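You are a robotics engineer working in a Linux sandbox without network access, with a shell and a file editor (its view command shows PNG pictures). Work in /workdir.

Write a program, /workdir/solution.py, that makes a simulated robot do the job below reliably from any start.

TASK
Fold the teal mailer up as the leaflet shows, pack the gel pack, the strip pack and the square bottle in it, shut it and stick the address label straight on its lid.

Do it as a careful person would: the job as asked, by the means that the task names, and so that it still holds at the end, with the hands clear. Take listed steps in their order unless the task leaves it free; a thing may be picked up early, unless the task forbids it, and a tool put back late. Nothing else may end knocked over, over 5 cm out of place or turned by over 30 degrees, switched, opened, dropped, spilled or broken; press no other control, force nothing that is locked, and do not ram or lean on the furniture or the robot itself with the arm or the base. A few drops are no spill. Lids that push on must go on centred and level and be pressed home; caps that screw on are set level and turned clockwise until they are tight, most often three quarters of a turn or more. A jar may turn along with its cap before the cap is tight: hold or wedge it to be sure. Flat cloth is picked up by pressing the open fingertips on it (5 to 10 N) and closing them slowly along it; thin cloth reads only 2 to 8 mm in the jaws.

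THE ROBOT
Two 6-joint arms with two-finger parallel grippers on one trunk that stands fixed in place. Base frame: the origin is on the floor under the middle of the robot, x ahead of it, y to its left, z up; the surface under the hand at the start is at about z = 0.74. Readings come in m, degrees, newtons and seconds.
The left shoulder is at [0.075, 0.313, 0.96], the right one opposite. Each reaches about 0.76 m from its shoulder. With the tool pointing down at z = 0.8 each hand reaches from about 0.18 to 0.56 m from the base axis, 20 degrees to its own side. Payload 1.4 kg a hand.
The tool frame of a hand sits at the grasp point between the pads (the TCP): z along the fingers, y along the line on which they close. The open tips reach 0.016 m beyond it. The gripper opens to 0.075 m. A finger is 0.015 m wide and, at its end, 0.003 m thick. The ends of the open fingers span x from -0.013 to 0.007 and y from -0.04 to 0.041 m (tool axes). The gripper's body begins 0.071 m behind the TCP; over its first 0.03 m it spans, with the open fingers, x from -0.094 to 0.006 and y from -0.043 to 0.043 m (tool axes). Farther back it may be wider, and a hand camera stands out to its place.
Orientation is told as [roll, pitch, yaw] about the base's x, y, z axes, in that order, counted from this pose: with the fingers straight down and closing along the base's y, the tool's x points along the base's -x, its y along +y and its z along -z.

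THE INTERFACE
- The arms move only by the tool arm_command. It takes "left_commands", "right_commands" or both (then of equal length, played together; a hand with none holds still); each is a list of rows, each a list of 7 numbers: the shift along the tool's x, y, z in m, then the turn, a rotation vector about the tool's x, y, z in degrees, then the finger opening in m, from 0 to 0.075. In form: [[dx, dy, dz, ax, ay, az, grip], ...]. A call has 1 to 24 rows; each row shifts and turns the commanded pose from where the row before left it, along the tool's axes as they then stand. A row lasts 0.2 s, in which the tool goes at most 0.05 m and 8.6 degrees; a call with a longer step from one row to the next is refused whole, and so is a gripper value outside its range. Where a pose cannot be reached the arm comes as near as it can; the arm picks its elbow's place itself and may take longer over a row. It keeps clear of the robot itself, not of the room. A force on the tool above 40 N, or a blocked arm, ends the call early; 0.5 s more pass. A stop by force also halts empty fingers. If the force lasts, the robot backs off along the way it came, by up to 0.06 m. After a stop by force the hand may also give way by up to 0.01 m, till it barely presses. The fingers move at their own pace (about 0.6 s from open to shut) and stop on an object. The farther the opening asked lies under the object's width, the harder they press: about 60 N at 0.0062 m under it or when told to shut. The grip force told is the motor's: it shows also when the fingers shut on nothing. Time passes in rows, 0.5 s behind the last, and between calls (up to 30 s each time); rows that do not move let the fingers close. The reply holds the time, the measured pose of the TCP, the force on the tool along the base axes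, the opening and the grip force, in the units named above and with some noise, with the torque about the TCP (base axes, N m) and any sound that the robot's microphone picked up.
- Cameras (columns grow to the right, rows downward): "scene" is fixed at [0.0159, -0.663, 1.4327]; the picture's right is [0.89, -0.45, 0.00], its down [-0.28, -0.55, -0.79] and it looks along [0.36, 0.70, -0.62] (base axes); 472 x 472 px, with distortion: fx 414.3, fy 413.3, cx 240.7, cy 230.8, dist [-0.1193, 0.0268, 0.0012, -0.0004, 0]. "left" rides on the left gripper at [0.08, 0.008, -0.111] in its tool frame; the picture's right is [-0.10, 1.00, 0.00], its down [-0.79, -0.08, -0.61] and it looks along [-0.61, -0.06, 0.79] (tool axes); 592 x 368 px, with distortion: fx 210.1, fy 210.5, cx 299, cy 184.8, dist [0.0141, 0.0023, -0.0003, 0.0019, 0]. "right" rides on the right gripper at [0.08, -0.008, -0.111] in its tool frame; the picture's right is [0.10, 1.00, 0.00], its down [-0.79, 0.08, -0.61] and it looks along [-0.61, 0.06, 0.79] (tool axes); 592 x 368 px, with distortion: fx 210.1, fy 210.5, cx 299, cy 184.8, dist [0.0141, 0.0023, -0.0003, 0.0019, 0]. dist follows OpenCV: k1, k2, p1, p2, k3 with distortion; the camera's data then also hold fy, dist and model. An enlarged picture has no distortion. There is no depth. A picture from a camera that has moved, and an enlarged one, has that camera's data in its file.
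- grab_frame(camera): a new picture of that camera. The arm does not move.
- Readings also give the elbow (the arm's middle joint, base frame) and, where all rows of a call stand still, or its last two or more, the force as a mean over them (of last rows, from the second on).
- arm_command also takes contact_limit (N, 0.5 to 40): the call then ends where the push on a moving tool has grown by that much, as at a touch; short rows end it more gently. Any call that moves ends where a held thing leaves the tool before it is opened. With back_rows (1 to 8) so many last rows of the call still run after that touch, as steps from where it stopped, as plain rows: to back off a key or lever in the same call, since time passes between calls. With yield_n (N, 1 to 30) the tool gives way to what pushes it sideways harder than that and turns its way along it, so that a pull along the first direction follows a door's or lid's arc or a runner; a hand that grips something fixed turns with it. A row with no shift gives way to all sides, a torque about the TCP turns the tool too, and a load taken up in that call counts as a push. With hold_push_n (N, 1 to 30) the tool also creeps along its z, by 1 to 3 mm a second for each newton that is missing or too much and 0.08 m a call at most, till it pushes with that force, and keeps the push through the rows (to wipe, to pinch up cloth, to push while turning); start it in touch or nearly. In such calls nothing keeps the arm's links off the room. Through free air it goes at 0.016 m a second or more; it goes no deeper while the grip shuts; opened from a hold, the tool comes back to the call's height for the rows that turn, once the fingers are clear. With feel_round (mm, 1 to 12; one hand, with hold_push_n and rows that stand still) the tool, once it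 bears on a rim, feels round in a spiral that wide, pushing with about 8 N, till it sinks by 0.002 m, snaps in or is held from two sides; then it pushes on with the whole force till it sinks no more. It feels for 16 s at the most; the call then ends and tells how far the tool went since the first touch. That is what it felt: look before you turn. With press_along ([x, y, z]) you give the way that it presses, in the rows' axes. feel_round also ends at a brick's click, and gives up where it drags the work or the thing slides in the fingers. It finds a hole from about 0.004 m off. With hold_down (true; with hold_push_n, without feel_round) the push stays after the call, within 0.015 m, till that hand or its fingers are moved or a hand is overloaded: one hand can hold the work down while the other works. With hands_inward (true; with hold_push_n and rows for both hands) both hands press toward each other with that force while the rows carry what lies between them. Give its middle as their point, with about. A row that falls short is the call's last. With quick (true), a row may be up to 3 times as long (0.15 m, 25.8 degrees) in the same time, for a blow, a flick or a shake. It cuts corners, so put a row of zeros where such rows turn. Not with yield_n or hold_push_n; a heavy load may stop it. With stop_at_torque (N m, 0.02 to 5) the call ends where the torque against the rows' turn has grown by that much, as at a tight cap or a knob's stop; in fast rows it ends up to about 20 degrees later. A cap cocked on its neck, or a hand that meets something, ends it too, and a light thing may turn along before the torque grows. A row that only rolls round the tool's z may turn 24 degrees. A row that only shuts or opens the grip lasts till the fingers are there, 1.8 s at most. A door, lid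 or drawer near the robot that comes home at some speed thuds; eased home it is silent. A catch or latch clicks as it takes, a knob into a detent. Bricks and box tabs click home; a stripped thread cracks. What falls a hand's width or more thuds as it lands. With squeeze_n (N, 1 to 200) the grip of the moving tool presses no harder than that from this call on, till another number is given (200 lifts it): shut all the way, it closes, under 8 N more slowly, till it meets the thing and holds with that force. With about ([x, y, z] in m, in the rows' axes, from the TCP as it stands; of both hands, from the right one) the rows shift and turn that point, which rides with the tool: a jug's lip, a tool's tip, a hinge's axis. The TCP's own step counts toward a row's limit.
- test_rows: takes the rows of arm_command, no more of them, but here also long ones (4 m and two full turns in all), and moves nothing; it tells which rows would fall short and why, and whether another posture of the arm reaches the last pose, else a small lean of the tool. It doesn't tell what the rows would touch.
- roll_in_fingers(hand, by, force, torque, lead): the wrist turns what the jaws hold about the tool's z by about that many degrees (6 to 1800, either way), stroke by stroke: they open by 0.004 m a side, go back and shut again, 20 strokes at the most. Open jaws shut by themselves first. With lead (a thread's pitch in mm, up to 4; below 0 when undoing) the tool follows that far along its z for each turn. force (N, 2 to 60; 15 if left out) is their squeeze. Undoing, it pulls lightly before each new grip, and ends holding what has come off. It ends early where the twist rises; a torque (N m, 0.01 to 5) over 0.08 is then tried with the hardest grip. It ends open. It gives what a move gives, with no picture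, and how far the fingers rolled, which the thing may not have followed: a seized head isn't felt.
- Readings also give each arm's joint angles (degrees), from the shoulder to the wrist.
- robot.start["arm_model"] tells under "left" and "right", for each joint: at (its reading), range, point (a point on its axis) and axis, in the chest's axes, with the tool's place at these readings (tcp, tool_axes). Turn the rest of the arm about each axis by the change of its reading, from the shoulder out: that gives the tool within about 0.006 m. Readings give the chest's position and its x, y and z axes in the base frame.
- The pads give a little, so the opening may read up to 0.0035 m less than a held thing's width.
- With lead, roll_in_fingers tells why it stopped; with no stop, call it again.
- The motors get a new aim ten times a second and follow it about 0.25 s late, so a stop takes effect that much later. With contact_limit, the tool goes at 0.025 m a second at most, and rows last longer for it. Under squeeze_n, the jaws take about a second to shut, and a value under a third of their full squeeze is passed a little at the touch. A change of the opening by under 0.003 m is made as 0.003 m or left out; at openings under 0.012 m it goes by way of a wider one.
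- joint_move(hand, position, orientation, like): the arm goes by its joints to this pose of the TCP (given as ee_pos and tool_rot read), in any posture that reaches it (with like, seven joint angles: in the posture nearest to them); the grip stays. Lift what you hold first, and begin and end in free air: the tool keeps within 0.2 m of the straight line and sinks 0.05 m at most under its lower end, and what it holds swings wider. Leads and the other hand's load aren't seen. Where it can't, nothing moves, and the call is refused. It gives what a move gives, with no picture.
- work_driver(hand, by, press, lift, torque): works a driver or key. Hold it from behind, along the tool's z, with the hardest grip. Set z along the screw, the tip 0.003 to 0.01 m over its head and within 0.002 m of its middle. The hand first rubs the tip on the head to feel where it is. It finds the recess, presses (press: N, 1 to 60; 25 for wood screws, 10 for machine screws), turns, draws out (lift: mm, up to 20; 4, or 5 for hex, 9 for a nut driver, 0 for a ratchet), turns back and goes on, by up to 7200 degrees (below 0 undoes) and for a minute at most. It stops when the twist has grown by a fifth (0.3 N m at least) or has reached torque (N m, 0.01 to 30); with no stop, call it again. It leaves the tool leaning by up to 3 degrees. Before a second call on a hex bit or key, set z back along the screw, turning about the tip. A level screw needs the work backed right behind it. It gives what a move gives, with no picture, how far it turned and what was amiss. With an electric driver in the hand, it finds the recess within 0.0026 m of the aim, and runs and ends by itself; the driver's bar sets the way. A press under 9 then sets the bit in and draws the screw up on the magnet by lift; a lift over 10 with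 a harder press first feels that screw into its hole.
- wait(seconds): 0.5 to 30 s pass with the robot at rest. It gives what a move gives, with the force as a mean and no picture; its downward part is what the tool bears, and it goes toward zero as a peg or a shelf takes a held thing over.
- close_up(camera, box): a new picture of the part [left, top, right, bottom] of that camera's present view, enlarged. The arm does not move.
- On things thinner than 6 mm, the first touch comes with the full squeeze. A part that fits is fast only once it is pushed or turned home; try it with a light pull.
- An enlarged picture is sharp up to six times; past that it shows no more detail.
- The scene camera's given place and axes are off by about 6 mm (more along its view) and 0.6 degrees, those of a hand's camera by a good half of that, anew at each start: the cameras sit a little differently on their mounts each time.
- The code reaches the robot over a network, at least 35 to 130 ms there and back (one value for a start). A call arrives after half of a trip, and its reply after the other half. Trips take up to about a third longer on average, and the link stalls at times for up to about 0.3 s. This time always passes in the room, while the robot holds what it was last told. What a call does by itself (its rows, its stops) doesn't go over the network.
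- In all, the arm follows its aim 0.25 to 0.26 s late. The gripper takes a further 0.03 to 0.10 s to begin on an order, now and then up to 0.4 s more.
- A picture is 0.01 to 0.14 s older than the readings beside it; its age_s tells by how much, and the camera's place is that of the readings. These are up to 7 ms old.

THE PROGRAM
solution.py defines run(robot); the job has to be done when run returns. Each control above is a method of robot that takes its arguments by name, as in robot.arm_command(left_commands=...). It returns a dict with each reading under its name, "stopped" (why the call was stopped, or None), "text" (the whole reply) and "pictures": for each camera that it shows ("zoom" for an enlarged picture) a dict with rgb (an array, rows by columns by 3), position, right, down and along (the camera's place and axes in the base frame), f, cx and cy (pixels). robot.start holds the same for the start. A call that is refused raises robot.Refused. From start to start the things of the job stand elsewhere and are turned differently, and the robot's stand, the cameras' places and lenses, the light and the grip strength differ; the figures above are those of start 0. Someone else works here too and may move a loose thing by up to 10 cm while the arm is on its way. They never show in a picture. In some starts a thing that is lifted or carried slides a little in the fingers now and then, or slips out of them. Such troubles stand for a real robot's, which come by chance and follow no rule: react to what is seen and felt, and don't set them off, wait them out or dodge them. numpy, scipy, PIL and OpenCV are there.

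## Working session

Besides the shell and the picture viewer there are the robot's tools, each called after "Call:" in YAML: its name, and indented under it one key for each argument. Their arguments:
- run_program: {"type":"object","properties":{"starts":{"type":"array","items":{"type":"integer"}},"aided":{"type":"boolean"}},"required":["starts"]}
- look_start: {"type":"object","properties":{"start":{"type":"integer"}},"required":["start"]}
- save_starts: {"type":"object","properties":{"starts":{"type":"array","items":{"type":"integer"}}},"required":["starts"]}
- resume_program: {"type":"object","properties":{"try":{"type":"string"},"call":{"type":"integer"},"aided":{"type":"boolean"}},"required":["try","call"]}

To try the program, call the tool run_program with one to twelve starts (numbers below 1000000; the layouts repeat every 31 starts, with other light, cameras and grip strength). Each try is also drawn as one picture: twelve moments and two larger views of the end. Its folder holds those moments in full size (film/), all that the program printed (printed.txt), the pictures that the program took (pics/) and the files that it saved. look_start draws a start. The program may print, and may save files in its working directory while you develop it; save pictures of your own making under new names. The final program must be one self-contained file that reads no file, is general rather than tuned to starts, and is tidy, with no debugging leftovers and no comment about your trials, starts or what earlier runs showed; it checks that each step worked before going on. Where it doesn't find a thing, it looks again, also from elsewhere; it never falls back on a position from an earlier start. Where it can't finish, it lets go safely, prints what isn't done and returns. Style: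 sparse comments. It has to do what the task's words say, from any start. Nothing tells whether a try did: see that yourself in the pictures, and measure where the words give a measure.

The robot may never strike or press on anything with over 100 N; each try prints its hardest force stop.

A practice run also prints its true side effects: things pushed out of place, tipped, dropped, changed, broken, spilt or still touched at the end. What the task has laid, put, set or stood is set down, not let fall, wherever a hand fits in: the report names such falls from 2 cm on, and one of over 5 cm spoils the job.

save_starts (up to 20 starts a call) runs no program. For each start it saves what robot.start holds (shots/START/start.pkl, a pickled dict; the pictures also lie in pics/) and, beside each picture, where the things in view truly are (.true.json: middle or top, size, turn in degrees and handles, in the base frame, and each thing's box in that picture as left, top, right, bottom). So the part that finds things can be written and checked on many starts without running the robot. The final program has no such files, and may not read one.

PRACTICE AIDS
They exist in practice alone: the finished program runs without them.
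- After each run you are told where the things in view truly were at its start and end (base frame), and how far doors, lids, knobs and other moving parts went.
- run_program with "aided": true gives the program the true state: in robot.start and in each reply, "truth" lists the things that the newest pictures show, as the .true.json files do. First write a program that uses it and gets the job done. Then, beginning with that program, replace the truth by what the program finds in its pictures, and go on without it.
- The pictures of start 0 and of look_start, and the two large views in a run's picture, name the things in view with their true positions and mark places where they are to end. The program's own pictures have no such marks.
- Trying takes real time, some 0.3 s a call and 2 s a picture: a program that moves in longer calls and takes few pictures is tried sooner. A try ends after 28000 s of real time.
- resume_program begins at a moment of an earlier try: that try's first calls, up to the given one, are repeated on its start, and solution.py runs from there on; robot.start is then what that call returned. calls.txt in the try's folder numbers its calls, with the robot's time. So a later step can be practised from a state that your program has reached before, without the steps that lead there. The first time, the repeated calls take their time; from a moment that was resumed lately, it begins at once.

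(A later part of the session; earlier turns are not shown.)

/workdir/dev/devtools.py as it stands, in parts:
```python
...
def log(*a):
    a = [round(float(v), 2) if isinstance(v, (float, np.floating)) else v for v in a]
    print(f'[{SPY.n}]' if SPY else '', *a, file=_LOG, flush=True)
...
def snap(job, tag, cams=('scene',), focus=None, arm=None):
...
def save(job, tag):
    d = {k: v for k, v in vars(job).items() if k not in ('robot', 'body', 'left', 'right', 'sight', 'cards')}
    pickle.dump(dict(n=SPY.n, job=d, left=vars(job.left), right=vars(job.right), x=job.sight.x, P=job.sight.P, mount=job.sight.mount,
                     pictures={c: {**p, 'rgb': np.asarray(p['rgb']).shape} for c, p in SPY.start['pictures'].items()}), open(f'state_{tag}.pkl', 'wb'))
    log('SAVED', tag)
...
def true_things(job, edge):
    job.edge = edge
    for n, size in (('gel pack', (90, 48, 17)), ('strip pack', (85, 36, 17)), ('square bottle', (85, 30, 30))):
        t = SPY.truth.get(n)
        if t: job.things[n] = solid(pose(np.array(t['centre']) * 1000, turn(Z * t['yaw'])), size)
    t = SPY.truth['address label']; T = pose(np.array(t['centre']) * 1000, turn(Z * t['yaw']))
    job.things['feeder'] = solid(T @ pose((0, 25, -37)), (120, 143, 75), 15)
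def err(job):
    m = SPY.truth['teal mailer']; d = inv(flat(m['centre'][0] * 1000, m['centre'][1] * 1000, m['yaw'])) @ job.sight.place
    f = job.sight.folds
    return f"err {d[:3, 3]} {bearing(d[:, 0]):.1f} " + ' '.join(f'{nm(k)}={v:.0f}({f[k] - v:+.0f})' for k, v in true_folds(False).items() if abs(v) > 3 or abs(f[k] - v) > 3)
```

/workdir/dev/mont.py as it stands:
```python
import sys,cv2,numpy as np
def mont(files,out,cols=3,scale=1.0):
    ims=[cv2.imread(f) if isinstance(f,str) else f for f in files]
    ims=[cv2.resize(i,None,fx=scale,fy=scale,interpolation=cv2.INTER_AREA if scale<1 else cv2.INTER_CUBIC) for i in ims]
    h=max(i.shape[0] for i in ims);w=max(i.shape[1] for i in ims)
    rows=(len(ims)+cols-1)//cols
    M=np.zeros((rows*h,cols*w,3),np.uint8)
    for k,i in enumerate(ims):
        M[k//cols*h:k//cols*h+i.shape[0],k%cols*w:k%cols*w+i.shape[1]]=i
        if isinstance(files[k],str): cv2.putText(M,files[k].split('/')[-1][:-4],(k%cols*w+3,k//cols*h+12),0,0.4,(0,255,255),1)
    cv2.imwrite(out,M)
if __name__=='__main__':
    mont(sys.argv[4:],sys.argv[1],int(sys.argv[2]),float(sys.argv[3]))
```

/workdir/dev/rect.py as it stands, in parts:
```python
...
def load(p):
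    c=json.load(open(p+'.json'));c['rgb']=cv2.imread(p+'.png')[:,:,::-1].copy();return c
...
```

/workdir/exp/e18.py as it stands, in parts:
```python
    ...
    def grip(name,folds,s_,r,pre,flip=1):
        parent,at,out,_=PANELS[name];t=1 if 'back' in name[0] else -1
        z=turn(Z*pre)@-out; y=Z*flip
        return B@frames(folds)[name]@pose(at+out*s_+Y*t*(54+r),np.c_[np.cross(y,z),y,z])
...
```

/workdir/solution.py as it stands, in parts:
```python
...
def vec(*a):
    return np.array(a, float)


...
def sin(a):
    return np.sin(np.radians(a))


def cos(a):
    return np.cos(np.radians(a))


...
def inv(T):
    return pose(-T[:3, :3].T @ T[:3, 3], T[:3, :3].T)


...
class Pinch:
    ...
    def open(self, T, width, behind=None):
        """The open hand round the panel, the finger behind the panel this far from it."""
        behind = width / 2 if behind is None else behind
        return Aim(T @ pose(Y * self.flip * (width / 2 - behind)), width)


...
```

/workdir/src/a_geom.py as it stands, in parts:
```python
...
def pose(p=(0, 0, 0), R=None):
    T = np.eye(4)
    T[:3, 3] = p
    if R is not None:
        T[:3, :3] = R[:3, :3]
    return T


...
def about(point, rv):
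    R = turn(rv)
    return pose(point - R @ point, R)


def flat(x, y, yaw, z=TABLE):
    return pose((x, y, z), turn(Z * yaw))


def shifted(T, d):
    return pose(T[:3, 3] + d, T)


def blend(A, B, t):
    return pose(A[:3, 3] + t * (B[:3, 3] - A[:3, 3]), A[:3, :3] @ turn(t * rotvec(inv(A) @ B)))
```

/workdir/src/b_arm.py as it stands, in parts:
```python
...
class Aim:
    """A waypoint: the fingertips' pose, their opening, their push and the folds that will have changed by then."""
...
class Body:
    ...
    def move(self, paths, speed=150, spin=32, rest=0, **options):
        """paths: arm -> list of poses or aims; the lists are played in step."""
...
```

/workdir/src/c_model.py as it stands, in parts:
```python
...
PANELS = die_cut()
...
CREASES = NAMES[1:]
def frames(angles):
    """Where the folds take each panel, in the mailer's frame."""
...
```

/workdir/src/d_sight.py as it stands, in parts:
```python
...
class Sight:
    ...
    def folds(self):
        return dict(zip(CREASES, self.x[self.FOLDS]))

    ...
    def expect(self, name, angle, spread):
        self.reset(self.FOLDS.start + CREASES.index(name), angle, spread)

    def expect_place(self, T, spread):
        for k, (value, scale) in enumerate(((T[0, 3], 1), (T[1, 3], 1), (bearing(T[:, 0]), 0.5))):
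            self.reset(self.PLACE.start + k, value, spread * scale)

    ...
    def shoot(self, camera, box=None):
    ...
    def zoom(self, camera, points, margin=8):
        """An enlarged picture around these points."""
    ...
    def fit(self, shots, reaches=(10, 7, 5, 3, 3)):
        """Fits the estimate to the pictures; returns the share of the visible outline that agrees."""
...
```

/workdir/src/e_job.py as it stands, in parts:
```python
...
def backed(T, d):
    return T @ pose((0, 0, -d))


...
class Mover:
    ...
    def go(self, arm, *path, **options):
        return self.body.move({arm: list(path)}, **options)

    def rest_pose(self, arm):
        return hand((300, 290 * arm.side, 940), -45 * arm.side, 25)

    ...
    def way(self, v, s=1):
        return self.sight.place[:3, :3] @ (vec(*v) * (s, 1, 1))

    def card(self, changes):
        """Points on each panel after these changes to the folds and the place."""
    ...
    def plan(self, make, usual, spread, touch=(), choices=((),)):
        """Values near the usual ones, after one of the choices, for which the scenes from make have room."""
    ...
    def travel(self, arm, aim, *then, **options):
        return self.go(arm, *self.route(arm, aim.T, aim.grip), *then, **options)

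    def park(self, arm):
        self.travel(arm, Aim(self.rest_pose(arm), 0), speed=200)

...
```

```bash
cd /workdir; cat src/d_sight.py; cat exp/e27.py
```

```text
# ---------------------------------------------------------------- seeing

def given_pose(picture):
    u, _, v = np.linalg.svd(np.array([picture['right'], picture['down'], picture['along']]).T)
    return pose(np.array(picture['position']) * 1000, u @ v)


def sample(image, uv):
    uv = np.clip(uv, -50, 5000).astype('f4')
    grid = uv if uv.ndim == 3 else uv[None]
    out = cv2.remap(image, grid[..., 0], grid[..., 1], cv2.INTER_LINEAR, borderMode=cv2.BORDER_REPLICATE)
    return out if uv.ndim == 3 else out[0]


class Shot:
    def __init__(self, camera, picture, body):
        self.camera, self.picture = camera, picture
        self.rgb = np.asarray(picture['rgb'], 'f4')
        r, g, b = cv2.split(self.rgb)
        self.teal = g - r - np.maximum(0, b - g)
        self.light = (r + g + b) / 3
        self.card = (cv2.blur(self.teal, (3, 3)) > 0.2 * cv2.blur(g, (3, 3)) + 3).astype('f4')
        self.given = given_pose(picture)
        self.hands = {arm.name: (arm.read, arm.width) for arm in (body.left, body.right)}
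        self.T = self.given

    def project(self, points, T=None):
        c = self.picture
        d = apply(inv(self.T if T is None else T), points)
        z = np.maximum(d[..., 2], 1)
        x, y = d[..., 0] / z, d[..., 1] / z
        k1, k2, p1, p2, _ = c.get('dist', [0] * 5)
        r2 = np.minimum(x * x + y * y, 3.5)
        g = 1 + k1 * r2 + k2 * r2 * r2
        return np.stack([c['f'] * (x * g + 2 * p1 * x * y + p2 * (r2 + 2 * np.minimum(x * x, 4))) + c['cx'],
                         c.get('fy', c['f']) * (y * g + p1 * (r2 + 2 * np.minimum(y * y, 4)) + 2 * p2 * x * y)
                         + c['cy']], -1)

    def rays(self, uv):
        c = self.picture
        K = np.array([[c['f'], 0, c['cx']], [0, c.get('fy', c['f']), c['cy']], [0, 0, 1]])
        xy = cv2.undistortPoints(np.asarray(uv, float).reshape(-1, 1, 2), K, np.array(c.get('dist', [0.0] * 5)))[:, 0]
        return np.c_[xy, np.ones(len(xy))] @ self.T[:3, :3].T

    def on_level(self, uv, z):
        d = self.rays(uv)
        return self.T[:3, 3] + d * ((z - self.T[2, 3]) / d[:, 2:])

    def within(self, uv, border=4):
        h, w = self.teal.shape
        return (uv[..., 0] > border) & (uv[..., 0] < w - border) & (uv[..., 1] > border) & (uv[..., 1] < h - border)


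def through_card(eye, points, placed, own):
    """Which points are hidden from the eye by another panel."""
    hidden = np.zeros(len(points), bool)
    for k, name in enumerate(NAMES):
        back = inv(placed[k])
        e, p = apply(back, eye), apply(back, points)
        t = (HALF - e[2]) / (p[:, 2] - e[2] + 1e-9)
        hit = e[:2] + t[:, None] * (p - e)[:, :2]
        corners = PANELS[name][3][:, :2]
        along = unit(np.roll(corners, -1, 0) - corners)
        normal = np.c_[along[:, 1], -along[:, 0]]
        inside = (hit @ normal.T - (corners * normal).sum(1)).max(1) < 2
        hidden |= inside & (t > 0) & (t < 1) & (own != k)
    return hidden


class Sight:
    """Keeps one estimate of the joint offsets, the camera mounts, the mailer's place and its folds."""
    BIAS = {'left': slice(0, 6), 'right': slice(6, 12)}
    MOUNT = {'left': slice(12, 18), 'right': slice(18, 24), 'scene': slice(24, 30)}
    PLACE, FOLDS, SIZE = slice(30, 36), slice(36, 52), 52
    PLAY = vec(0.17, 0.1, 0.15, 0.2, 0.12, 0.25)

    def __init__(self, robot, body):
        self.robot, self.body = robot, body
        self.x = np.zeros(self.SIZE)
        spread = [1, 1, 1, 2, 2, 2.5] * 2 + [3, 3, 3, 0.4, 0.4, 0.4] * 2 + [7, 7, 12, 0.7, 0.7, 0.7] + [0.01] * 22
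        self.P = np.diag(np.square(spread))
        self.mount = {name: inv(getattr(body, name).read) @ given_pose(robot.start['pictures'][name]) for name in SIDE}

    def place_of(self, x):
        px, py, yaw, lift, *tilt = x[self.PLACE]
        return flat(px, py, yaw, TABLE + lift) @ pose(R=turn((*tilt, 0)))

    @property
    def place(self):
        return self.place_of(self.x)

    @property
    def folds(self):
        return dict(zip(CREASES, self.x[self.FOLDS]))

    def reset(self, i, value, spread):
        self.P[i, :] = self.P[:, i] = 0
        self.x[i], self.P[i, i] = value, spread ** 2

    def expect(self, name, angle, spread):
        self.reset(self.FOLDS.start + CREASES.index(name), angle, spread)

    def expect_place(self, T, spread):
        for k, (value, scale) in enumerate(((T[0, 3], 1), (T[1, 3], 1), (bearing(T[:, 0]), 0.5))):
            self.reset(self.PLACE.start + k, value, spread * scale)

    def camera_of(self, shot, x, play=0):
        m = x[self.MOUNT[shot.camera]]
        fix = pose(m[:3], turn(m[3:]))
        if shot.camera == 'scene':
            return shot.given @ fix
        hand = getattr(self.body, shot.camera).to_true(shot.hands[shot.camera][0], x[self.BIAS[shot.camera]] + play)
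        return hand @ self.mount[shot.camera] @ fix

    def shoot(self, camera, box=None):
        if box is None:
            picture = self.robot.grab_frame(camera=camera)['pictures'][camera]
        else:
            picture = self.robot.close_up(camera=camera, box=[int(v) for v in box])['pictures']['zoom']
        shot = Shot(camera, picture, self.body)
        shot.T = self.camera_of(shot, self.x)
        return shot

    def zoom(self, camera, points, margin=8):
        """An enlarged picture around these points."""
        whole = Shot(camera, self.robot.start['pictures'][camera], self.body)
        uv = whole.project(points, self.camera_of(whole, self.x))
        size = np.array(whole.teal.shape[::-1])
        low, high = np.clip(uv.min(0) - margin, 0, size), np.clip(uv.max(0) + margin, 0, size)
        span = size * max(((high - low) / size).max(), 0.17)
        if span[0] > 0.85 * size[0]:
            return self.shoot(camera)
        corner = np.clip((low + high - span) / 2, 0, size - span)
        return self.shoot(camera, [*corner, *(corner + span)])

    def hand_mask(self, shot, grow=5):
        mask = np.zeros(shot.teal.shape, 'u1')
        for name, (read, width) in shot.hands.items():
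            T = getattr(self.body, name).to_true(read)
            for k, part in enumerate(CASING + fingers(width)):
                points = apply(T, part)
                if (name != shot.camera or k not in (1, 2, 3)) and apply(inv(shot.T), points)[:, 2].min() > 5:
                    cv2.fillConvexPoly(mask, cv2.convexHull(np.clip(shot.project(points), -3e3, 3e3).astype('i4')), 1)
        return cv2.dilate(mask, np.ones((grow, grow), 'u1')).astype('f4')

    def keep(self, x, P):
        self.x, self.P = x[:self.SIZE].copy(), P[:self.SIZE, :self.SIZE].copy()
        for name in SIDE:
            getattr(self.body, name).bias = self.x[self.BIAS[name]].copy()

    def see_fingertips(self, arm):
        """Finds how the camera sits on its mount from the tips of the open fingers."""
        tips = np.array([(4.5, s * (arm.width / 2 + 1), 0) for s in (1, -1)])
        shot = self.zoom(arm.name, apply(arm.at, tips), 30)
        level = np.percentile(shot.rgb[..., 1], 70)
        dark = cv2.morphologyEx((cv2.blur(shot.rgb[..., 1], (3, 3)) < 0.6 * level).astype('u1'), cv2.MORPH_OPEN,
                                np.ones((5, 5), 'u1'))
        _, blobs = cv2.connectedComponents(dark)
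        seen = []
        for tip in tips:
            end, root = shot.project(apply(arm.at, [tip, tip + (-4, np.sign(tip[1]) * 3, -28)]))
            u, v = np.clip(root, 0, np.array(dark.shape[::-1]) - 1).astype(int)
            pixels = np.argwhere(blobs == blobs[v, u])[:, ::-1]
            reach = pixels @ unit(end - root)
            seen.append(pixels[reach > reach.max() - 3].mean(0) + 2 * unit(end - root))
            if not dark[v, u] or np.linalg.norm(seen[-1] - end) > 0.085 * shot.picture['f']:
                return False

        def miss(x):
            return (shot.project(apply(arm.to_true(arm.read, x[self.BIAS[arm.name]]), tips),
                                 self.camera_of(shot, x)) - seen).ravel() / 1.5

        J = np.array([(miss(self.x + d) - miss(self.x)) * 100 for d in np.eye(self.SIZE) / 100]).T
        S = np.linalg.inv(J @ self.P @ J.T + np.eye(4))
        if miss(self.x) @ S @ miss(self.x) > 25:
            return False
        gain = self.P @ J.T @ S
        self.keep(self.x - gain @ miss(self.x), self.P - gain @ J @ self.P)
        return True

    def find_blank(self, shots):
        """Searches the whole table for the flat blank; returns the share of it that was seen."""
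        cell = 5.0
        gx, gy = np.meshgrid(np.arange(-150, 1100, cell), np.arange(-750, 750, cell), indexing='ij')
        votes, count = np.zeros(gx.shape, 'f4'), np.zeros(gx.shape, 'f4')
        for shot in shots:
            uv = shot.project(np.dstack([gx, gy, 0 * gx + TABLE]))
            bare = ((shot.rgb[..., 0] > 1.1 * shot.rgb[..., 2]) & (shot.light > 80)).astype('f4')
            vote = sample(shot.card - bare, uv) * shot.within(uv)
            votes, count = votes + vote, count + abs(vote)
        votes /= np.maximum(count, 1)
        best = 0, None
        for yaw in range(0, 360, 3):
            stencil = np.zeros((113, 113), 'f4')
            for panel in PANELS.values():
                corners = (panel[3] @ turn(Z * yaw).T)[:, 1::-1] / cell + 56
                cv2.fillConvexPoly(stencil, np.round(corners).astype('i4'), 1)
            _, score, _, (j, i) = cv2.minMaxLoc(cv2.matchTemplate(votes, stencil / stencil.sum(), cv2.TM_CCORR))
            if score > best[0]:
                best = score, flat(gx[i + 56, 0], gy[0, j + 56], yaw)
        if best[1] is not None:
            self.expect_place(best[1], 20)
        return best[0]

    def panels_of(self, x):
        place = self.place_of(x)
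        return np.array([place @ T for T in frames(dict(zip(CREASES, x[self.FOLDS]))).values()])

    def match_edges(self, shot, placed, reach):
        """Pairs visible points of the cut edges with edges in the picture."""
        eye = shot.T[:3, 3]
        T = placed[EDGE_PANEL]
        world = np.einsum('nij,nj->ni', T[:, :3, :3], EDGE_AT) + T[:, :3, 3]
        face = np.sign(((eye - world) * T[:, :3, 2]).sum(1))[:, None] * HALF
        local, world = EDGE_AT + face * Z, world + face * T[:, :3, 2]
        out = np.einsum('nij,nj->ni', T[:, :3, :3], EDGE_OUT)
        uv = shot.project(world)
        along = shot.project(world + np.cross(T[:, :3, 2], out)) - uv
        n = unit(np.c_[along[:, 1], -along[:, 0]])
        n *= np.sign(((shot.project(world + out) - uv) * n).sum(1))[:, None]
        ok = shot.within(uv) & ~through_card(eye, world, placed, EDGE_PANEL) & (sample(shot.masked, uv) < 0.5)
        steps = np.arange(-reach, reach + 0.1, 0.5)
        line, d = uv[:, None] + n[:, None] * steps[:, None], n[:, None]
        drop = sample(shot.teal, line - d) - sample(shot.teal, line + d)
        fair = (sample(shot.card, line - 2.5 * d) > 0.5) & (sample(shot.card, line + 2.5 * d) < 0.5) \
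            & (sample(shot.masked, line + 2 * d) < 0.5) & shot.within(line)
        k = (drop * fair * (1 - 0.4 * abs(steps) / reach)).argmax(1)
        peak = (drop * fair)[np.arange(len(k)), k]
        w = np.maximum(drop - peak[:, None] / 2, 0) * (abs(steps - steps[k][:, None]) < 2)
        found = uv + n * ((w * steps).sum(1) / (w.sum(1) + 1e-9))[:, None]
        shown = ok.sum()
        ok &= peak > 8
        return EDGE_PANEL[ok], local[ok], found[ok], n[ok], shown

    def fit(self, shots, reaches=(10, 7, 5, 3, 3)):
        """Fits the estimate to the pictures; returns the share of the visible outline that agrees."""
        size = self.SIZE + 6 * len(shots)
        x = prior = np.r_[self.x, np.zeros(size - self.SIZE)]
        weight = np.diag(np.r_[np.zeros(self.SIZE), np.tile(self.PLAY, len(shots)) ** -2.0])
        weight[:self.SIZE, :self.SIZE] = np.linalg.inv(self.P)

        def cameras(x):
            return [self.camera_of(shot, x, play) for shot, play in zip(shots, x[self.SIZE:].reshape(-1, 6))]

        def misses(eyes, placed):
            out = []
            for shot, eye, (k, local, found, n, _) in zip(shots, eyes, pairs):
                world = np.einsum('nij,nj->ni', placed[k, :3, :3], local) + placed[k, :3, 3]
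                out.append(((shot.project(world, eye) - found) * n).sum(1))
            return np.concatenate(out)

        for shot, eye in zip(shots, cameras(x)):
            shot.T = eye
            shot.masked = self.hand_mask(shot)
        for reach in reaches:
            eyes, placed = cameras(x), self.panels_of(x)
            for shot, eye in zip(shots, eyes):
                shot.T = eye
            pairs = [self.match_edges(shot, placed, reach) for shot in shots]
            r = misses(eyes, placed)
            J = np.array([(misses(eyes, self.panels_of(x + d)) if self.PLACE.start <= i < self.SIZE else
                           misses(cameras(x + d), placed)) - r for i, d in enumerate(np.eye(size) / 100)]).T * 100
            step = np.zeros(size)
            for scale in (reach, reach / 2, reach / 4, reach / 5):
                w = 1 / (1 + ((r + J @ step) / scale) ** 2) / (0.6 * reach) ** 2
                H = weight + J.T @ (J * w[:, None])
                step = -np.linalg.solve(H, weight @ (x - prior) + J.T @ (w * r))
            x = x + step
        for shot, eye in zip(shots, cameras(x)):
            shot.T = eye
        share = (abs(r + J @ step) < 1.5).sum() / max(40, sum(pair[4] for pair in pairs))
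        if share > 0.4:
            self.keep(x, np.linalg.inv(H))
        return share


def experiment(job):
    R=job.right;S=job.sight;pl=S.place
    def mk(flip,slant):
        p=Pinch('front',45,20,slant,flip)
        return [{R:Aim(p.pose(pl,{'front':a}),3,folds={'front':a})} for a in (45,75,105)]
    flip,slant=job.plan(mk,(15,),(15,),family('front'),((1,),(-1,)))
    p=Pinch('front',45,20,slant,flip);P=lambda a:p.pose(pl,{'front':a})
    out=job.way(-Y)
    top=shifted(P(45),out*12+Z*2)
    low=p.open(shifted(top,-Z*48),75,2)
    job.travel(R,Aim(backed(low.T,55),75),low,speed=100)
    snap(job,'low',('scene','right'),((0,-60,0),120))
    job.go(R,p.open(top,40,2),Aim(top,0),rest=3,speed=60)
    snap(job,'pinch',('scene','right'),((0,-60,0),120),R)
    def crank(*angles,push=8):
        job.go(R,*[Aim(P(a),0,-Z*push) for a in angles],speed=80,rest=1)
    def measure(tag,a):
        job.go(R,Aim(P(a),0),Aim(P(a),36),rest=2);S.shoot('scene');log(tag,truth_line())
    crank(45);snap(job,'45',('scene',),((0,-60,0),120),R)
    for hold,rest in ((0,50),(0,50),(10,55),(30,60),(120,65),(300,70)):
        crank(75,100);S.shoot('scene');log('peak',truth_line(),wrench(job,R)[:60])
        for k in range(0,hold,30): SPY.wait(seconds=min(30,hold))
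        if hold: S.shoot('scene');log('held',truth_line(),wrench(job,R)[:60])
        crank(80,push=5);measure(hold,rest)
        if hold==300:
            for k in range(3): SPY.wait(seconds=30);S.shoot('scene');log('later',truth_line())
        else: job.go(R,Aim(P(rest),0),rest=3)
```

```bash
cd /workdir; cat dev/old_sweep.py; cat dev/build.py dev/lib.py dev/logs.sh dev/show.sh; ls runs | tail -20; ls exp
```

```text
# ---------------------------------------------------------------- folding

def family(name):
    """A panel and all that hangs on it."""
    return [name] + [n for child in CREASES if PANELS[child][0] == name for n in family(child)]


def moment(angle, length):
    """About the torque in N mm that a crease of this length takes to fold."""
    return length * (0.6 + 0.016 * angle)


class Crease:
    """A crease of a panel whose parent lies still, seen in the base frame at one place along it."""

    def __init__(self, sight, name, along):
        parent, at, out, outline = PANELS[name]
        F = sight.place @ frames(sight.folds)[parent]
        side = np.cross(out, Z)
        self.name, self.hinge = name, apply(F, at + abs(side) * along)
        self.out, self.up = F[:3, :3] @ out, F[:3, 2]
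        self.radius = ((outline - at) @ out).max()
        self.length = np.ptp(outline[abs((outline - at) @ out) < 1] @ side)

    def spoke(self, angle):
        return self.out * cos(angle) + self.up * sin(angle)

    def point(self, angle, depth=0.0):
        """Where a fingertip is that reaches this deep behind the free edge."""
        return (self.hinge + self.spoke(angle) * self.radius - self.spoke(angle + 90) * HALF
                - self.spoke(max(angle, 78)) * depth)

    def angle_at(self, p, depth=0.0):
        angles = np.arange(-10, 200.0)
        return angles[np.argmin([np.linalg.norm(self.point(a, depth) - p) for a in angles])]

    def push(self, angle, extra=0.0):
        """A push on the panel's back that holds it at this angle and keeps the blank on the table."""
        slope = np.interp(angle, (10, 30, 50, 70, 90, 120, 140, 175), (22, 12, -2, -8, -24, -54, -72, -88))
        force = (moment(angle, self.length) + extra) / (self.radius - angle / 12) / sin(angle + slope)
        return np.clip(force, 1, 20) * self.spoke(180 - slope)

    def jam(self, angle, extra=0.0):
        """A push on the free edge that lifts it by friction."""
        lift = (moment(angle, self.length) * min(1, angle / 8) + extra) / self.radius
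        return self.spoke(angle + 90) * lift - self.spoke(angle) * 2.8 * moment(25, self.length) / self.radius


class Folder(Mover):
    HOLD = 21

    def arm_at(self, s):
        return self.right if s > 0 else self.left

    def let_go(self, arm):
        self.go(arm, Aim(arm.at, arm.grip), backed(arm.at, 30))

    def sweeper(self, crease, flip, twists, leans):
        """How the shut fingers stand at each stage while they take a flat panel over."""
        def tip(stage, p, push=(0, 0, 0)):
            lean, twist = np.interp(stage, (0, 30, 90, 170), leans), np.interp(stage, (20, 90), twists)
            y = -crease.out * cos(lean) + Z * sin(lean)
            z = turn(y * twist) @ (-crease.out * sin(lean) - Z * cos(lean))
            T = pose(p - y * 2.5, np.c_[np.cross(y * flip, z), y * flip, z])
            return Aim(T, 0, push, {crease.name: stage})
        return tip

    def against(self, T, aim):
        """The holder bears down and takes up part of the other hand's push."""
        return Aim(T, 0, -Z * self.HOLD - 0.45 * aim.push * (1, 1, 0))

    def plan_sweep(self, name, arm, along, depth):
        """The poses of the hand that takes a panel over and of the one that holds its parent down."""
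        holder, crease = self.other(arm), Crease(self.sight, name, along)
        side = np.cross(Z, crease.out)
        own = np.sign(side[1] * arm.side)
        spot = crease.hinge - crease.out * depth + Z * HALF
        ahead = bearing(spot - (60, 300 * holder.side, 0))

        def holding(aside, deeper, yaw, lean, toward):
            return hand(spot + side * aside - crease.out * deeper, yaw, lean, toward)

        def sweeping(flip, *values):
            tip, T = self.sweeper(crease, flip, values[:2], values[2:6]), holding(*values[6:])
            aims = [tip(0, crease.point(20), crease.jam(20))]
            aims += [tip(a, crease.point(a, 14), crease.push(a)) for a in (50, 95, 140, 172)]
            return [{arm: aim, holder: self.against(T, aim)} for aim in aims[:4]] + [
                {arm: aims[3], holder: Aim(backed(T, 40), 0)}, {arm: aims[4]},
                {arm: tip(30, crease.point(0) + crease.out * 12)}]

        flip, *values = self.plan(sweeping, (own * 4, own * 15, 2, 18, 28, 18, -own * 12, 0, ahead, 20, ahead),
                                  (8, 20, 6, 8, 16, 16, 18, 10, 110, 15, 70), family(name), ((1,), (-1,)))
        return (flip, values[:2], values[2:6]), holding(*values[6:])

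    def sweep(self, name, arm, along, depth):
        holder = self.other(arm)
        values, hold = self.plan_sweep(name, arm, along, depth)
        self.travel(holder, Aim(backed(hold, 30), 0), Aim(hold, 0), Aim(hold, 0, -Z * self.HOLD))
        crease = Crease(self.sight, name, along)
        self.travel(arm, self.sweeper(crease, *values)(0, crease.point(0) + crease.out * 10 + Z * 30))
        look(self, arm.name, 2)
        crease = Crease(self.sight, name, along)
        tip, out, hands = self.sweeper(crease, *values), crease.out, [arm, holder]

        def work(*aims, speed=60):
            paths = {arm: list(aims), holder: [self.against(hold, aim) for aim in aims]}
            self.body.move({hand: paths[hand] for hand in hands}, speed=speed)

        def engage(stage):
            edge = crease.point(0)
            work(tip(stage, edge + out * 9 + Z * 10), tip(stage, edge + out * 8, -Z * 2.5),
                 tip(stage, edge, -Z * 2.5 - out * 1.5), tip(stage, edge, -Z * 2 - out * 3.5))
            miss = arm.at[:3, 3] - tip(stage, edge).T[:3, 3]
            crease.hinge += miss
            log('engaged', ang(name), miss, state(self, arm))

        def follow(aim, angle, end, step, extra=0.0):
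            """Steps round the crease, each time with as much more push as the last step lacked."""
            angles = np.arange(-10, 200.0)
            arc = np.array([aim(a, 0).T[:3, 3] for a in angles])
            for _ in range(int((end - angle) / step) + 5):
                goal = min(angle + step, end + 3)
                work(aim(goal, extra))
                angle = angles[np.linalg.norm(arc - arm.at[:3, 3], axis=1).argmin()]
                extra += 0.003 * crease.radius ** 2 * (goal - angle)
                off = (arm.at - aim(angle, 0).T)[:3, 3] @ crease.spoke(angle)
                log(goal, angle, ang(name), f'off {off:.0f} x {extra:.0f}', (inv(self.sight.place)[:3,:3] @ arm.force).round(), truth_line()[:29])
                if angle > end - 2:
                    break
            return angle, extra

        def sweeping(a, extra):
            return tip(max(a, 30), crease.point(a, np.interp(a, (8, 60), (6, 15))), crease.push(a, extra))

        engage(0)
        work(tip(0, crease.point(0), crease.jam(0) - Z * 2))
        follow(lambda a, extra: tip(0, crease.point(a), crease.jam(a, extra)), 0, 26, 9)
        work(tip(0, crease.point(12), crease.jam(12) / 2), tip(0, crease.point(0) + out * 14 + Z * 10))
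        engage(30)
        angle, extra = follow(sweeping, 8, 140, 14)
        snap(self, 'mid')
        self.let_go(holder)
        self.park(holder)
        hands.remove(holder)
        log('free', ang(name), truth_line()[:32])
        angle, extra = follow(sweeping, angle, 172, 14, extra)
        snap(self, 'flat')
        self.go(arm, *[tip(a, crease.point(a, 15), crease.push(a, extra) * max(0, a - 100) / 80)
                       for a in (160, 140, 120, 100, 70)])
        self.go(arm, backed(arm.goal, 40))
        log('rest', truth_line())


class Job(Folder):
    pass
import sys,glob,base64,pickle
src=''.join(open(f).read() for f in sorted(glob.glob('src/*.py')))
blob=None
if len(sys.argv)>2:
    raw=open(sys.argv[2],'rb').read();blob=base64.b64encode(raw);print('resume at call',pickle.loads(raw)['n'])
open('solution.py','w').write(src+open('dev/devtools.py').read()+f'\nBLOB={blob!r}\n'+open(sys.argv[1]).read())
compile(open('solution.py').read(),'s','exec')
import glob,pickle,sys
exec(''.join(open(f).read() for f in sorted(glob.glob('/workdir/src/*.py'))))
np.set_printoptions(precision=1,suppress=True,linewidth=200)
def offline(path):
    d=pickle.load(open(path,'rb'));st=pickle.load(open('/workdir/shots/0/start.pkl','rb'))
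    job=Job(type('R',(),dict(start=st)))
    vars(job).update(d['job']); vars(job.left).update(d['left']); vars(job.right).update(d['right'])
    job.sight.mount=d['mount'];job.sight.keep(d['x'],d['P']);return job
def log(*a): print(*[round(float(v),2) if isinstance(v,(float,np.floating)) else v for v in a])
def blank(x=450,y=0,yaw=-90,folds={}):
    job=Job(type('R',(),dict(start=pickle.load(open('/workdir/shots/0/start.pkl','rb')))))
    job.sight.expect_place(flat(x,y,yaw),1)
    for k,v in folds.items(): job.sight.expect(k,v,1)
    for a in (job.left,job.right): a.restart(job.rest_pose(a));a.read=a.wanted;a.grip=0
    return job
#!/bin/bash
# usage: logs.sh [grep -v pattern]; logs of the newest run
cd /workdir; n=$(ls runs | sort | tail -1 | cut -d_ -f1); date +%T
for d in runs/${n}_*; do echo "== $d"; grep -Ev "${1:-\] (calib|fit|blank) }" $d/log.txt | cut -c1-${W:-220}; done
#!/bin/bash
# usage: show.sh [start] [cols] [scale] [glob]
cd /workdir; d=$(ls -d runs/*_start${1:-*} | sort | tail -1); echo $d; date +%T; cut -c1-${W:-260} $d/log.txt
ls $d/${4:-s*}.jpg >/dev/null 2>&1 && python3 dev/mont.py pics/m.png ${2:-5} ${3:-0.65} $d/${4:-s*}.jpg
029_start19
029_start28
030_start37
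030_start38
030_start6
030_start68
030_start69
030_start7
031_start6
032_start6
033_start6
034_start6
035_start6
036_start6
037_start6
038_start6
039_start6
040_start0
040_start7
041_start6
e1.py
e10.py
e11.py
e12.py
e13.py
e14.py
e15.py
e16.py
e17.py
e18.py
e19.py
e2.py
e20.py
e21.py
e22.py
e23.py
e24.py
e25.py
e26.py
e27.py
e3.py
e4.py
e5.py
e6.py
e7.py
e8.py
e9.py
```

View /workdir/start0/pics/000_scene.png

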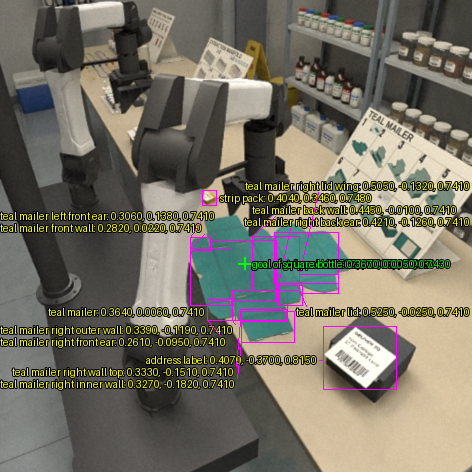

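```bash
cd /workdir; cat > src/f_fold.py <<'EOF'
# ---------------------------------------------------------------- folding

def family(name):
    """A panel and all that hangs on it."""
    return [name] + [n for child in CREASES if PANELS[child][0] == name for n in family(child)]


class Pinch:
    """Where the fingertips hold a panel: this far along its crease and from it, slanting toward the crease's end."""

    def __init__(self, name, flip, along, radius, slant):
        _, at, out, _ = PANELS[name]
        side = abs(np.cross(out, Z))
        z = -out * cos(slant) - side * sin(slant)
        self.name, self.flip, self.along, self.radius, self.slant = name, flip, along, radius, slant
        self.local = pose(at + side * along + out * radius, np.c_[np.cross(flip * Z, z), flip * Z, z])

    def aim(self, place, folds, grip=0, press=0, back=0):
        T = backed(place @ frames(folds)[self.name] @ self.local, back)
        return Aim(T, grip, -Z * press, {**folds, 'place': place})

    def seen(self, sight, T):
        """The pinch that a hand at T really has."""
        parent, at, out, _ = PANELS[self.name]
        side = abs(np.cross(out, Z))
        T = inv(sight.place @ frames(sight.folds)[parent]) @ T
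        p = T[:3, 3] - at
        return Pinch(self.name, self.flip, p @ side, np.hypot(p @ out, p[2]), -np.degrees(np.arcsin(T[:3, 2] @ side)))


def tipped(place, angle):
    """The mailer tipped up about its front crease."""
    return place @ about(vec(0, -54, 0), X * angle)


class Folder(Mover):
    def arm_at(self, s):
        return self.right if s > 0 else self.left

    def look(self, *arms, moved=0):
        if moved:
            self.sight.expect_place(self.sight.place, moved)
        shots = [self.sight.zoom('scene', np.vstack(list(self.card({}).values())), 8 + moved / 2)]
        shots += [self.sight.shoot(arm.name) for arm in arms]
        share = self.sight.fit(shots, [r for r in (30, 24, 18) if r < 2 * moved] + [14, 10, 6, 4, 3])
        log('look', share, err(self))
        return share

    def let_go(self, arm, width=36, back=45):
        self.go(arm, Aim(arm.goal, arm.grip), Aim(arm.goal, width), rest=2)
        self.go(arm, backed(arm.goal, back))

    def fold_front(self):
        """Takes the front wall where it overhangs the table, and folds it far enough for it to stay up."""
        arm, start = self.left, self.sight.place

        def taking(pinch):
            top = shifted(pinch.aim(start, {'front': 45}).T, self.way((0, -5, -5)))
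            down = self.way((0, -1, 1)) * sin(45)
            low = shifted(top, self.way((0, 1, 1)) * sin(45) * 35 - Z * 48)
            return [Aim(backed(low, 55), 75), Aim(low, 75), Aim(blend(low, top, 0.5), 40), Aim(top, 0)]

        def cranking(flip, along, slant, x, y, yaw):
            pinch = Pinch('front', flip, along, 30, slant)
            return [{arm: aim} for aim in [taking(pinch)[-1]] + [pinch.aim(flat(x, y, yaw), {'front': a}) for a in (80, 150)]]

        flip, along, slant, *there = self.plan(cranking, (-30, -8, self.edge + 80, -40, -45), (25, 15, 80, 100, 35),
                                               family('front'), ((1,), (-1,)))
        pinch, there = Pinch('front', flip, along, 30, slant), flat(*there)
        aims = taking(pinch)
        self.travel(arm, *aims[:2])
        self.go(arm, *aims[2:], speed=60, rest=3)
        start = start @ pose(Y * 15)
        self.go(arm, *[pinch.aim(start, {'front': a}, press=6) for a in (45, 60, 75)], speed=80, rest=1)
        self.sight.expect_place(start, 15)
        self.sight.expect('front', 70, 8)
        self.look(self.right, moved=15)
        pinch = pinch.seen(self.sight, arm.at)
        log('pinch', pinch.along, pinch.radius, pinch.slant)
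        self.go(arm, *[pinch.aim(blend(self.sight.place, there, t), {'front': 70}, press=2) for t in np.linspace(0, 1, 6)])
        self.go(arm, *[pinch.aim(there, {'front': a}, press=8 + max(0, a - 110) / 5) for a in range(80, 161, 10)], rest=1)
        self.sight.expect_place(there, 5)
        snap(self, 'over', arm=arm)
        self.robot.wait(seconds=30)
        self.go(arm, *[pinch.aim(there, {'front': a}, press=(a - 80) / 6) for a in range(145, 84, -10)])
        self.let_go(arm)
        self.sight.expect('front', 85, 8)
        self.park(arm)
        self.look(self.left, self.right, moved=6)

    def fold_back(self):
        """One hand tips the mailer up by its front wall; the other takes the lid and folds the back wall with it."""
        left, right, place, front = self.left, self.right, self.sight.place, self.sight.folds['front']

        def stages(flip, along, slant, tilt, lid_slant):
            wall, lid = Pinch('front', flip, along, 30, slant), Pinch('lid', -1, -72, 28, lid_slant)
            held = wall.aim(place, {'front': front})
            return wall, lid, [
                {right: wall.aim(place, {'front': front}, 40)},
                {right: wall.aim(tipped(place, tilt), {'front': front}),
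                 left: lid.aim(tipped(place, tilt - 6), {'front': front}, 56)},
                {right: held, left: lid.aim(place, {'front': front, 'back': 50})},
                {right: held, left: lid.aim(place, {'front': front, 'back': 100})},
                {right: Aim(self.rest_pose(right), 0), left: lid.aim(place, {'front': front, 'back': 155, 'lid': -22})}]

        def folding(*values):
            return stages(*values)[2]

        values = self.plan(folding, (45, 10, 28, -60), (30, 25, 10, 15), family('front') + family('back'), ((1,), (-1,)))
        (wall, lid, scenes), tilt = stages(*values), values[3]
        self.travel(right, wall.aim(place, {'front': front}, 40, back=50), scenes[0][right])
        self.go(right, wall.aim(place, {'front': front}), rest=3)
        self.go(right, *[wall.aim(tipped(place, t * tilt), {'front': front}) for t in (0.33, 0.66, 1)])
        taking = scenes[1][left]
        self.travel(left, Aim(backed(taking.T, 85), 56))
        snap(self, 'shown', ('scene', 'left'), arm=left)
        self.go(left, taking, Aim(taking.T, 0), rest=3, speed=100)
        snap(self, 'taken', ('scene',), arm=left)
        steps = [(tilt - 6, 0), (tilt * 0.6, 18), (tilt * 0.25, 35), (0, 50), (0, 65), (0, 80), (0, 100)]
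        self.body.move({right: [wall.aim(tipped(place, t), {'front': front}, press=b / 20) for t, b in steps],
                        left: [lid.aim(tipped(place, t), {'back': b}, press=b / 7) for t, b in steps]}, speed=80, rest=1)
        snap(self, 'up', ('scene',), arm=left)
        self.let_go(right)
        self.sight.expect('back', 100, 5)
        self.go(right, shifted(right.goal, self.way((40, -60, 0))))
        self.park(right)
        snap(self, 'alone', ('scene',), arm=left)
        for back, bent_back in ((115, 0), (130, -5), (145, -15), (160, -25)):
            aim = lid.aim(place, {'back': back, 'lid': bent_back}, press=15)
            aim.push += self.way((0, -1, 0)) * np.interp(back, (100, 150), (5, 0))
            self.go(left, aim, speed=80, rest=1)
            snap(self, f'b{back}', ('scene',), arm=left)
        self.robot.wait(seconds=30)
        self.go(left, *[lid.aim(place, {'back': b, 'lid': min(0, (130 - b) / 2)}, press=(b - 60) / 6) for b in range(150, 89, -10)], rest=1)
        self.sight.expect('back', 90, 6)
        self.sight.expect('lid', 0, 6)
        self.look(right, moved=8)
        self.grip = lid.seen(self.sight, left.at)
        log('pinch', self.grip.along, self.grip.radius, self.grip.slant)
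        snap(self, 'end', ('scene', 'right'), arm=left)


class Job(Folder):
    pass
EOF
cat > exp/e28.py <<'EOF'
def experiment(job):
    job.sight.shoot('scene'); true_things(job, 356)
    log({k: v.mean(0) for k, v in job.things.items()})
    job.fold_front(); save(job, 'front')
    job.fold_back(); save(job, 'back')
EOF
python3 - <<'EOF'
import json,glob
for f in glob.glob('shots/6/**/*.true.json',recursive=True):
    d=json.load(open(f)); d=d if isinstance(d,list) else d.get('things',d)
    for t in d:
        if 'mailer ' not in t['name']: print(f[-22:],{k:v for k,v in t.items() if k!='box'})
EOF
python3 dev/build.py exp/e28.py runs/030_start6/state_cal.pkl
```

```text
cs/000_scene.true.json {'name': 'teal mailer', 'centre': [0.43, -0.059, 0.741], 'size': [0.196, 0.108, 0.003], 'yaw': -93.0, 'tilt': 0, 'foot_top_z': [0.74, 0.743]}
cs/000_scene.true.json {'name': 'gel pack', 'centre': [0.517, 0.254, 0.748], 'size': [0.09, 0.048, 0.017], 'yaw': 119.0, 'tilt': 0, 'foot_top_z': [0.74, 0.757]}
cs/000_scene.true.json {'name': 'strip pack', 'centre': [0.413, 0.264, 0.748], 'size': [0.085, 0.036, 0.017], 'yaw': 61.0, 'tilt': 0, 'foot_top_z': [0.74, 0.757]}
cs/000_scene.true.json {'name': 'square bottle', 'centre': [0.606, 0.359, 0.755], 'size': [0.085, 0.03, 0.03], 'yaw': 9.0, 'tilt': 0, 'foot_top_z': [0.74, 0.77]}
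cs/000_scene.true.json {'name': 'address label', 'centre': [0.503, -0.371, 0.815], 'size': [0.092, 0.092, 0.0], 'yaw': -95.0, 'tilt': 0, 'foot_top_z': [0.814, 0.816]}
cs/000_right.true.json {'name': 'teal mailer', 'centre': [0.43, -0.059, 0.741], 'size': [0.196, 0.108, 0.003], 'yaw': -93.0, 'tilt': 0, 'foot_top_z': [0.74, 0.743]}
cs/000_right.true.json {'name': 'gel pack', 'centre': [0.517, 0.254, 0.748], 'size': [0.09, 0.048, 0.017], 'yaw': 119.0, 'tilt': 0, 'foot_top_z': [0.74, 0.757]}
cs/000_right.true.json {'name': 'strip pack', 'centre': [0.413, 0.264, 0.748], 'size': [0.085, 0.036, 0.017], 'yaw': 61.0, 'tilt': 0, 'foot_top_z': [0.74, 0.757]}
cs/000_right.true.json {'name': 'square bottle', 'centre': [0.606, 0.359, 0.755], 'size': [0.085, 0.03, 0.03], 'yaw': 9.0, 'tilt': 0, 'foot_top_z': [0.74, 0.77]}
cs/000_right.true.json {'name': 'address label', 'centre': [0.503, -0.371, 0.815], 'size': [0.092, 0.092, 0.0], 'yaw': -95.0, 'tilt': 0, 'foot_top_z': [0.814, 0.816]}
ics/000_left.true.json {'name': 'teal mailer', 'centre': [0.43, -0.059, 0.741], 'size': [0.196, 0.108, 0.003], 'yaw': -93.0, 'tilt': 0, 'foot_top_z': [0.74, 0.743]}
ics/000_left.true.json {'name': 'gel pack', 'centre': [0.517, 0.254, 0.748], 'size': [0.09, 0.048, 0.017], 'yaw': 119.0, 'tilt': 0, 'foot_top_z': [0.74, 0.757]}
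ics/000_left.true.json {'name': 'strip pack', 'centre': [0.413, 0.264, 0.748], 'size': [0.085, 0.036, 0.017], 'yaw': 61.0, 'tilt': 0, 'foot_top_z': [0.74, 0.757]}
ics/000_left.true.json {'name': 'square bottle', 'centre': [0.606, 0.359, 0.755], 'size': [0.085, 0.03, 0.03], 'yaw': 9.0, 'tilt': 0, 'foot_top_z': [0.74, 0.77]}
ics/000_left.true.json {'name': 'address label', 'centre': [0.503, -0.371, 0.815], 'size': [0.092, 0.092, 0.0], 'yaw': -95.0, 'tilt': 0, 'foot_top_z': [0.814, 0.816]}
resume at call 24
```

```bash
cd /workdir; python3 - <<'EOF'
p='src/f_fold.py'; s=open(p).read()
old=s[s.index("            down = self.way((0, -1, 1))"):s.index("        def cranking")]
new='''            across = self.way((0, 1, 1)) * sin(45)
            low = shifted(top, across * 35 - Z * 48)
            return [Aim(backed(low, 55), 75), Aim(low, 75), Aim(shifted(top, across * 18), 40), Aim(top, 0)]

'''
open(p,'w').write(s.replace(old,new))
EOF
python3 dev/build.py exp/e28.py runs/030_start6/state_cal.pkl
```

```text
resume at call 24
```

Call:
resume_program:
  try: "030_start6"
  call: 24
  aided: true

```text
start 6: the program ran to its end; ended at 49 s after 8 calls; force stops 0; side effects: wj mailer front is still touched; picture: runs/042_start6/film.png
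truly, at the start (base frame, m): teal mailer middle [0.43, -0.059, 0.741], turned -93.0 degrees; gel pack middle [0.517, 0.254, 0.748], turned 119.0 degrees; teal mailer inside top [0.434, -0.059, 0.743], turned -93.0 degrees; strip pack middle [0.413, 0.264, 0.748], turned 61.0 degrees; square bottle middle [0.606, 0.359, 0.755], turned 9.0 degrees; address label middle [0.503, -0.371, 0.815], turned -95.0 degrees; teal mailer right front ear middle [0.343, -0.173, 0.741], turned to -0.0 degrees (shut 90.0, open 0.0); teal mailer front wall middle [0.348, -0.055, 0.741], turned to -0.0 degrees (shut 90.0, open 0.0); teal mailer right outer wall middle [0.424, -0.186, 0.741], turned to -0.0 degrees (shut 90.0, open 0.0); teal mailer right wall top middle [0.422, -0.218, 0.741], turned to 0.0 degrees (shut 90.0, open 0.0); teal mailer right inner wall middle [0.421, -0.25, 0.741], turned to 0.0 degrees (shut 90.0, open 0.0); teal mailer left front ear middle [0.354, 0.064, 0.741], turned to -0.0 degrees (shut 90.0, open 0.0); teal mailer right back ear middle [0.506, -0.181, 0.741], turned to 0.0 degrees (shut 90.0, open 0.0); teal mailer back wall middle [0.513, -0.063, 0.741], turned to -0.0 degrees (shut 90.0, open 0.0); teal mailer left outer wall middle [0.436, 0.069, 0.741], turned to -0.0 degrees (shut 90.0, open 0.0); teal mailer left wall top middle [0.438, 0.101, 0.741], turned to 0.0 degrees (shut 90.0, open 0.0)
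truly, at the end (base frame, m): teal mailer middle [0.458, -0.035, 0.742], turned -44.0 degrees; gel pack middle [0.517, 0.254, 0.748], turned 119.0 degrees; teal mailer inside top [0.461, -0.032, 0.743], turned -44.0 degrees; strip pack middle [0.413, 0.264, 0.748], turned 61.0 degrees; square bottle middle [0.606, 0.359, 0.755], turned 9.0 degrees; address label middle [0.503, -0.371, 0.815], turned -95.0 degrees; teal mailer front wall middle [0.413, -0.082, 0.768], turned to 66.7 degrees (shut 90.0, open 0.0); teal mailer left front ear middle [0.327, 0.0, 0.767], turned to -0.0 degrees (shut 90.0, open 0.0); teal mailer left outer wall middle [0.366, 0.053, 0.742], turned to 0.4 degrees (shut 90.0, open 0.0); teal mailer left wall top middle [0.342, 0.076, 0.742], turned to -0.0 degrees (shut 90.0, open 0.0); teal mailer right front ear middle [0.499, -0.164, 0.767], turned to 0.0 degrees (shut 90.0, open 0.0); teal mailer back wall middle [0.515, 0.025, 0.742], turned to 0.0 degrees (shut 90.0, open 0.0); teal mailer left inner wall middle [0.319, 0.098, 0.742], turned to -0.0 degrees (shut 90.0, open 0.0); teal mailer left back ear middle [0.429, 0.106, 0.742], turned to 0.2 degrees (shut 90.0, open 0.0); teal mailer right outer wall middle [0.55, -0.123, 0.742], turned to 0.2 degrees (shut 90.0, open 0.0); teal mailer right wall top middle [0.573, -0.145, 0.742], turned to -0.0 degrees (shut 90.0, open 0.0)
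truly, parts that move: teal mailer right front ear turns from 90 (shut) to 0 (open) degrees: -0 at the start, -0 to -0 on the way, 0 at the end; teal mailer front wall turns from 90 (shut) to 0 (open) degrees: -0 at the start, -0 to 70.8 on the way, 66.7 at the end; teal mailer right outer wall turns from 90 (shut) to 0 (open) degrees: -0 at the start, -0 to 0.2 on the way, 0.2 at the end; teal mailer right wall top turns from 90 (shut) to 0 (open) degrees: 0 at the start, 0 to 0 on the way, -0 at the end; teal mailer right inner wall turns from 90 (shut) to 0 (open) degrees: 0 at the start, 0 to 0 on the way, 0 at the end; teal mailer left front ear turns from 90 (shut) to 0 (open) degrees: -0 at the start, -0 to -0 on the way, -0 at the end; teal mailer right back ear turns from 90 (shut) to 0 (open) degrees: 0 at the start, 0 to 0 on the way, 0 at the end; teal mailer back wall turns from 90 (shut) to 0 (open) degrees: -0 at the start, -0 to 1.5 on the way, 0 at the end
EXC
```

```bash
cd /workdir; dev/show.sh 6 4 0.7
```

```text
runs/042_start6
22:38:32
[2] {'gel pack': array([517., 254., 748.]), 'strip pack': array([413., 264., 748.]), 'square bottle': array([606., 359., 755.]), 'feeder': array([ 527.9, -373.2,  778. ])}
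[2] plan cranking [  1. -30. -11. 454. -42. -43.] [10. 14. 27. 50. 50. 50.] 0.0
[7] look 0.8 err [ 0.4  4.  -0. ] 0.2 front=71(-1)
[7] pinch -38.01 38.44 -10.84
[8] Traceback (most recent call last):
  File "solution.py", line 1117, in run
    experiment(restore(BLOB) if BLOB else Job(SPY))
    ~~~~~~~~~~^^^^^^^^^^^^^^^^^^^^^^^^^^^^^^^^^^^^^
  File "solution.py", line 1159, in experiment
    job.fold_front(); save(job, 'front')
    ~~~~~~~~~~~~~~^^
  File "solution.py", line 985, in fold_front
    self.go(arm, *[pinch.aim(there, {'front': a}, press=8 + max(0, a - 110) / 5) for a in range(80, 161, 10)], rest=1)
    ~~~~~~~^^^^^^^^^^^^^^^^^^^^^^^^^^^^^^^^^^^^^^^^^^^^^^^^^^^^^^^^^^^^^^^^^^^^^^^^^^^^^^^^^^^^^^^^^^^^^^^^^^^^^^^^^^^
  File "solution.py", line 771, in go
    return self.body.move({arm: list(path)}, **options)
           ~~~~~~~~~~~~~~^^^^^^^^^^^^^^^^^^^^^^^^^^^^^^
  File "solution.py", line 233, in move
    tracks = {arm: [(arm.sent, arm.grip)] + arm.commands(s[1:] + s[-1:] * rest) for arm, s in stations.items()}
                                            ~~~~~~~~~~~~^^^^^^^^^^^^^^^^^^^^^^^
  File "solution.py", line 189, in commands
    raise Failure(f'the {self.name} arm cannot reach far enough')
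<run_path>.Failure: the left arm cannot reach far enough

[8] real 25.86 cpu 2.1
```

```bash
cd /workdir; python3 - <<'EOF'
p='src/f_fold.py'; s=open(p).read()
s=s.replace('''            return [{arm: aim} for aim in [taking(pinch)[-1]] + [pinch.aim(flat(x, y, yaw), {'front': a}) for a in (80, 150)]]
''','''            deep = Pinch('front', flip, along - 6, 40, slant)
            over = deep.aim(flat(x, y, yaw), {'front': 156}, press=16)
            over.T = shifted(over.T, Z * 12)
            return [{arm: aim} for aim in (taking(pinch)[-1], deep.aim(flat(x, y, yaw), {'front': 80}), over)]
''')
s=s.replace("for a in range(80, 161, 10)]","for a in np.linspace(80, 156, 9)]")
open(p,'w').write(s)
EOF
python3 dev/build.py exp/e28.py runs/030_start6/state_cal.pkl
```

```text
resume at call 24
```

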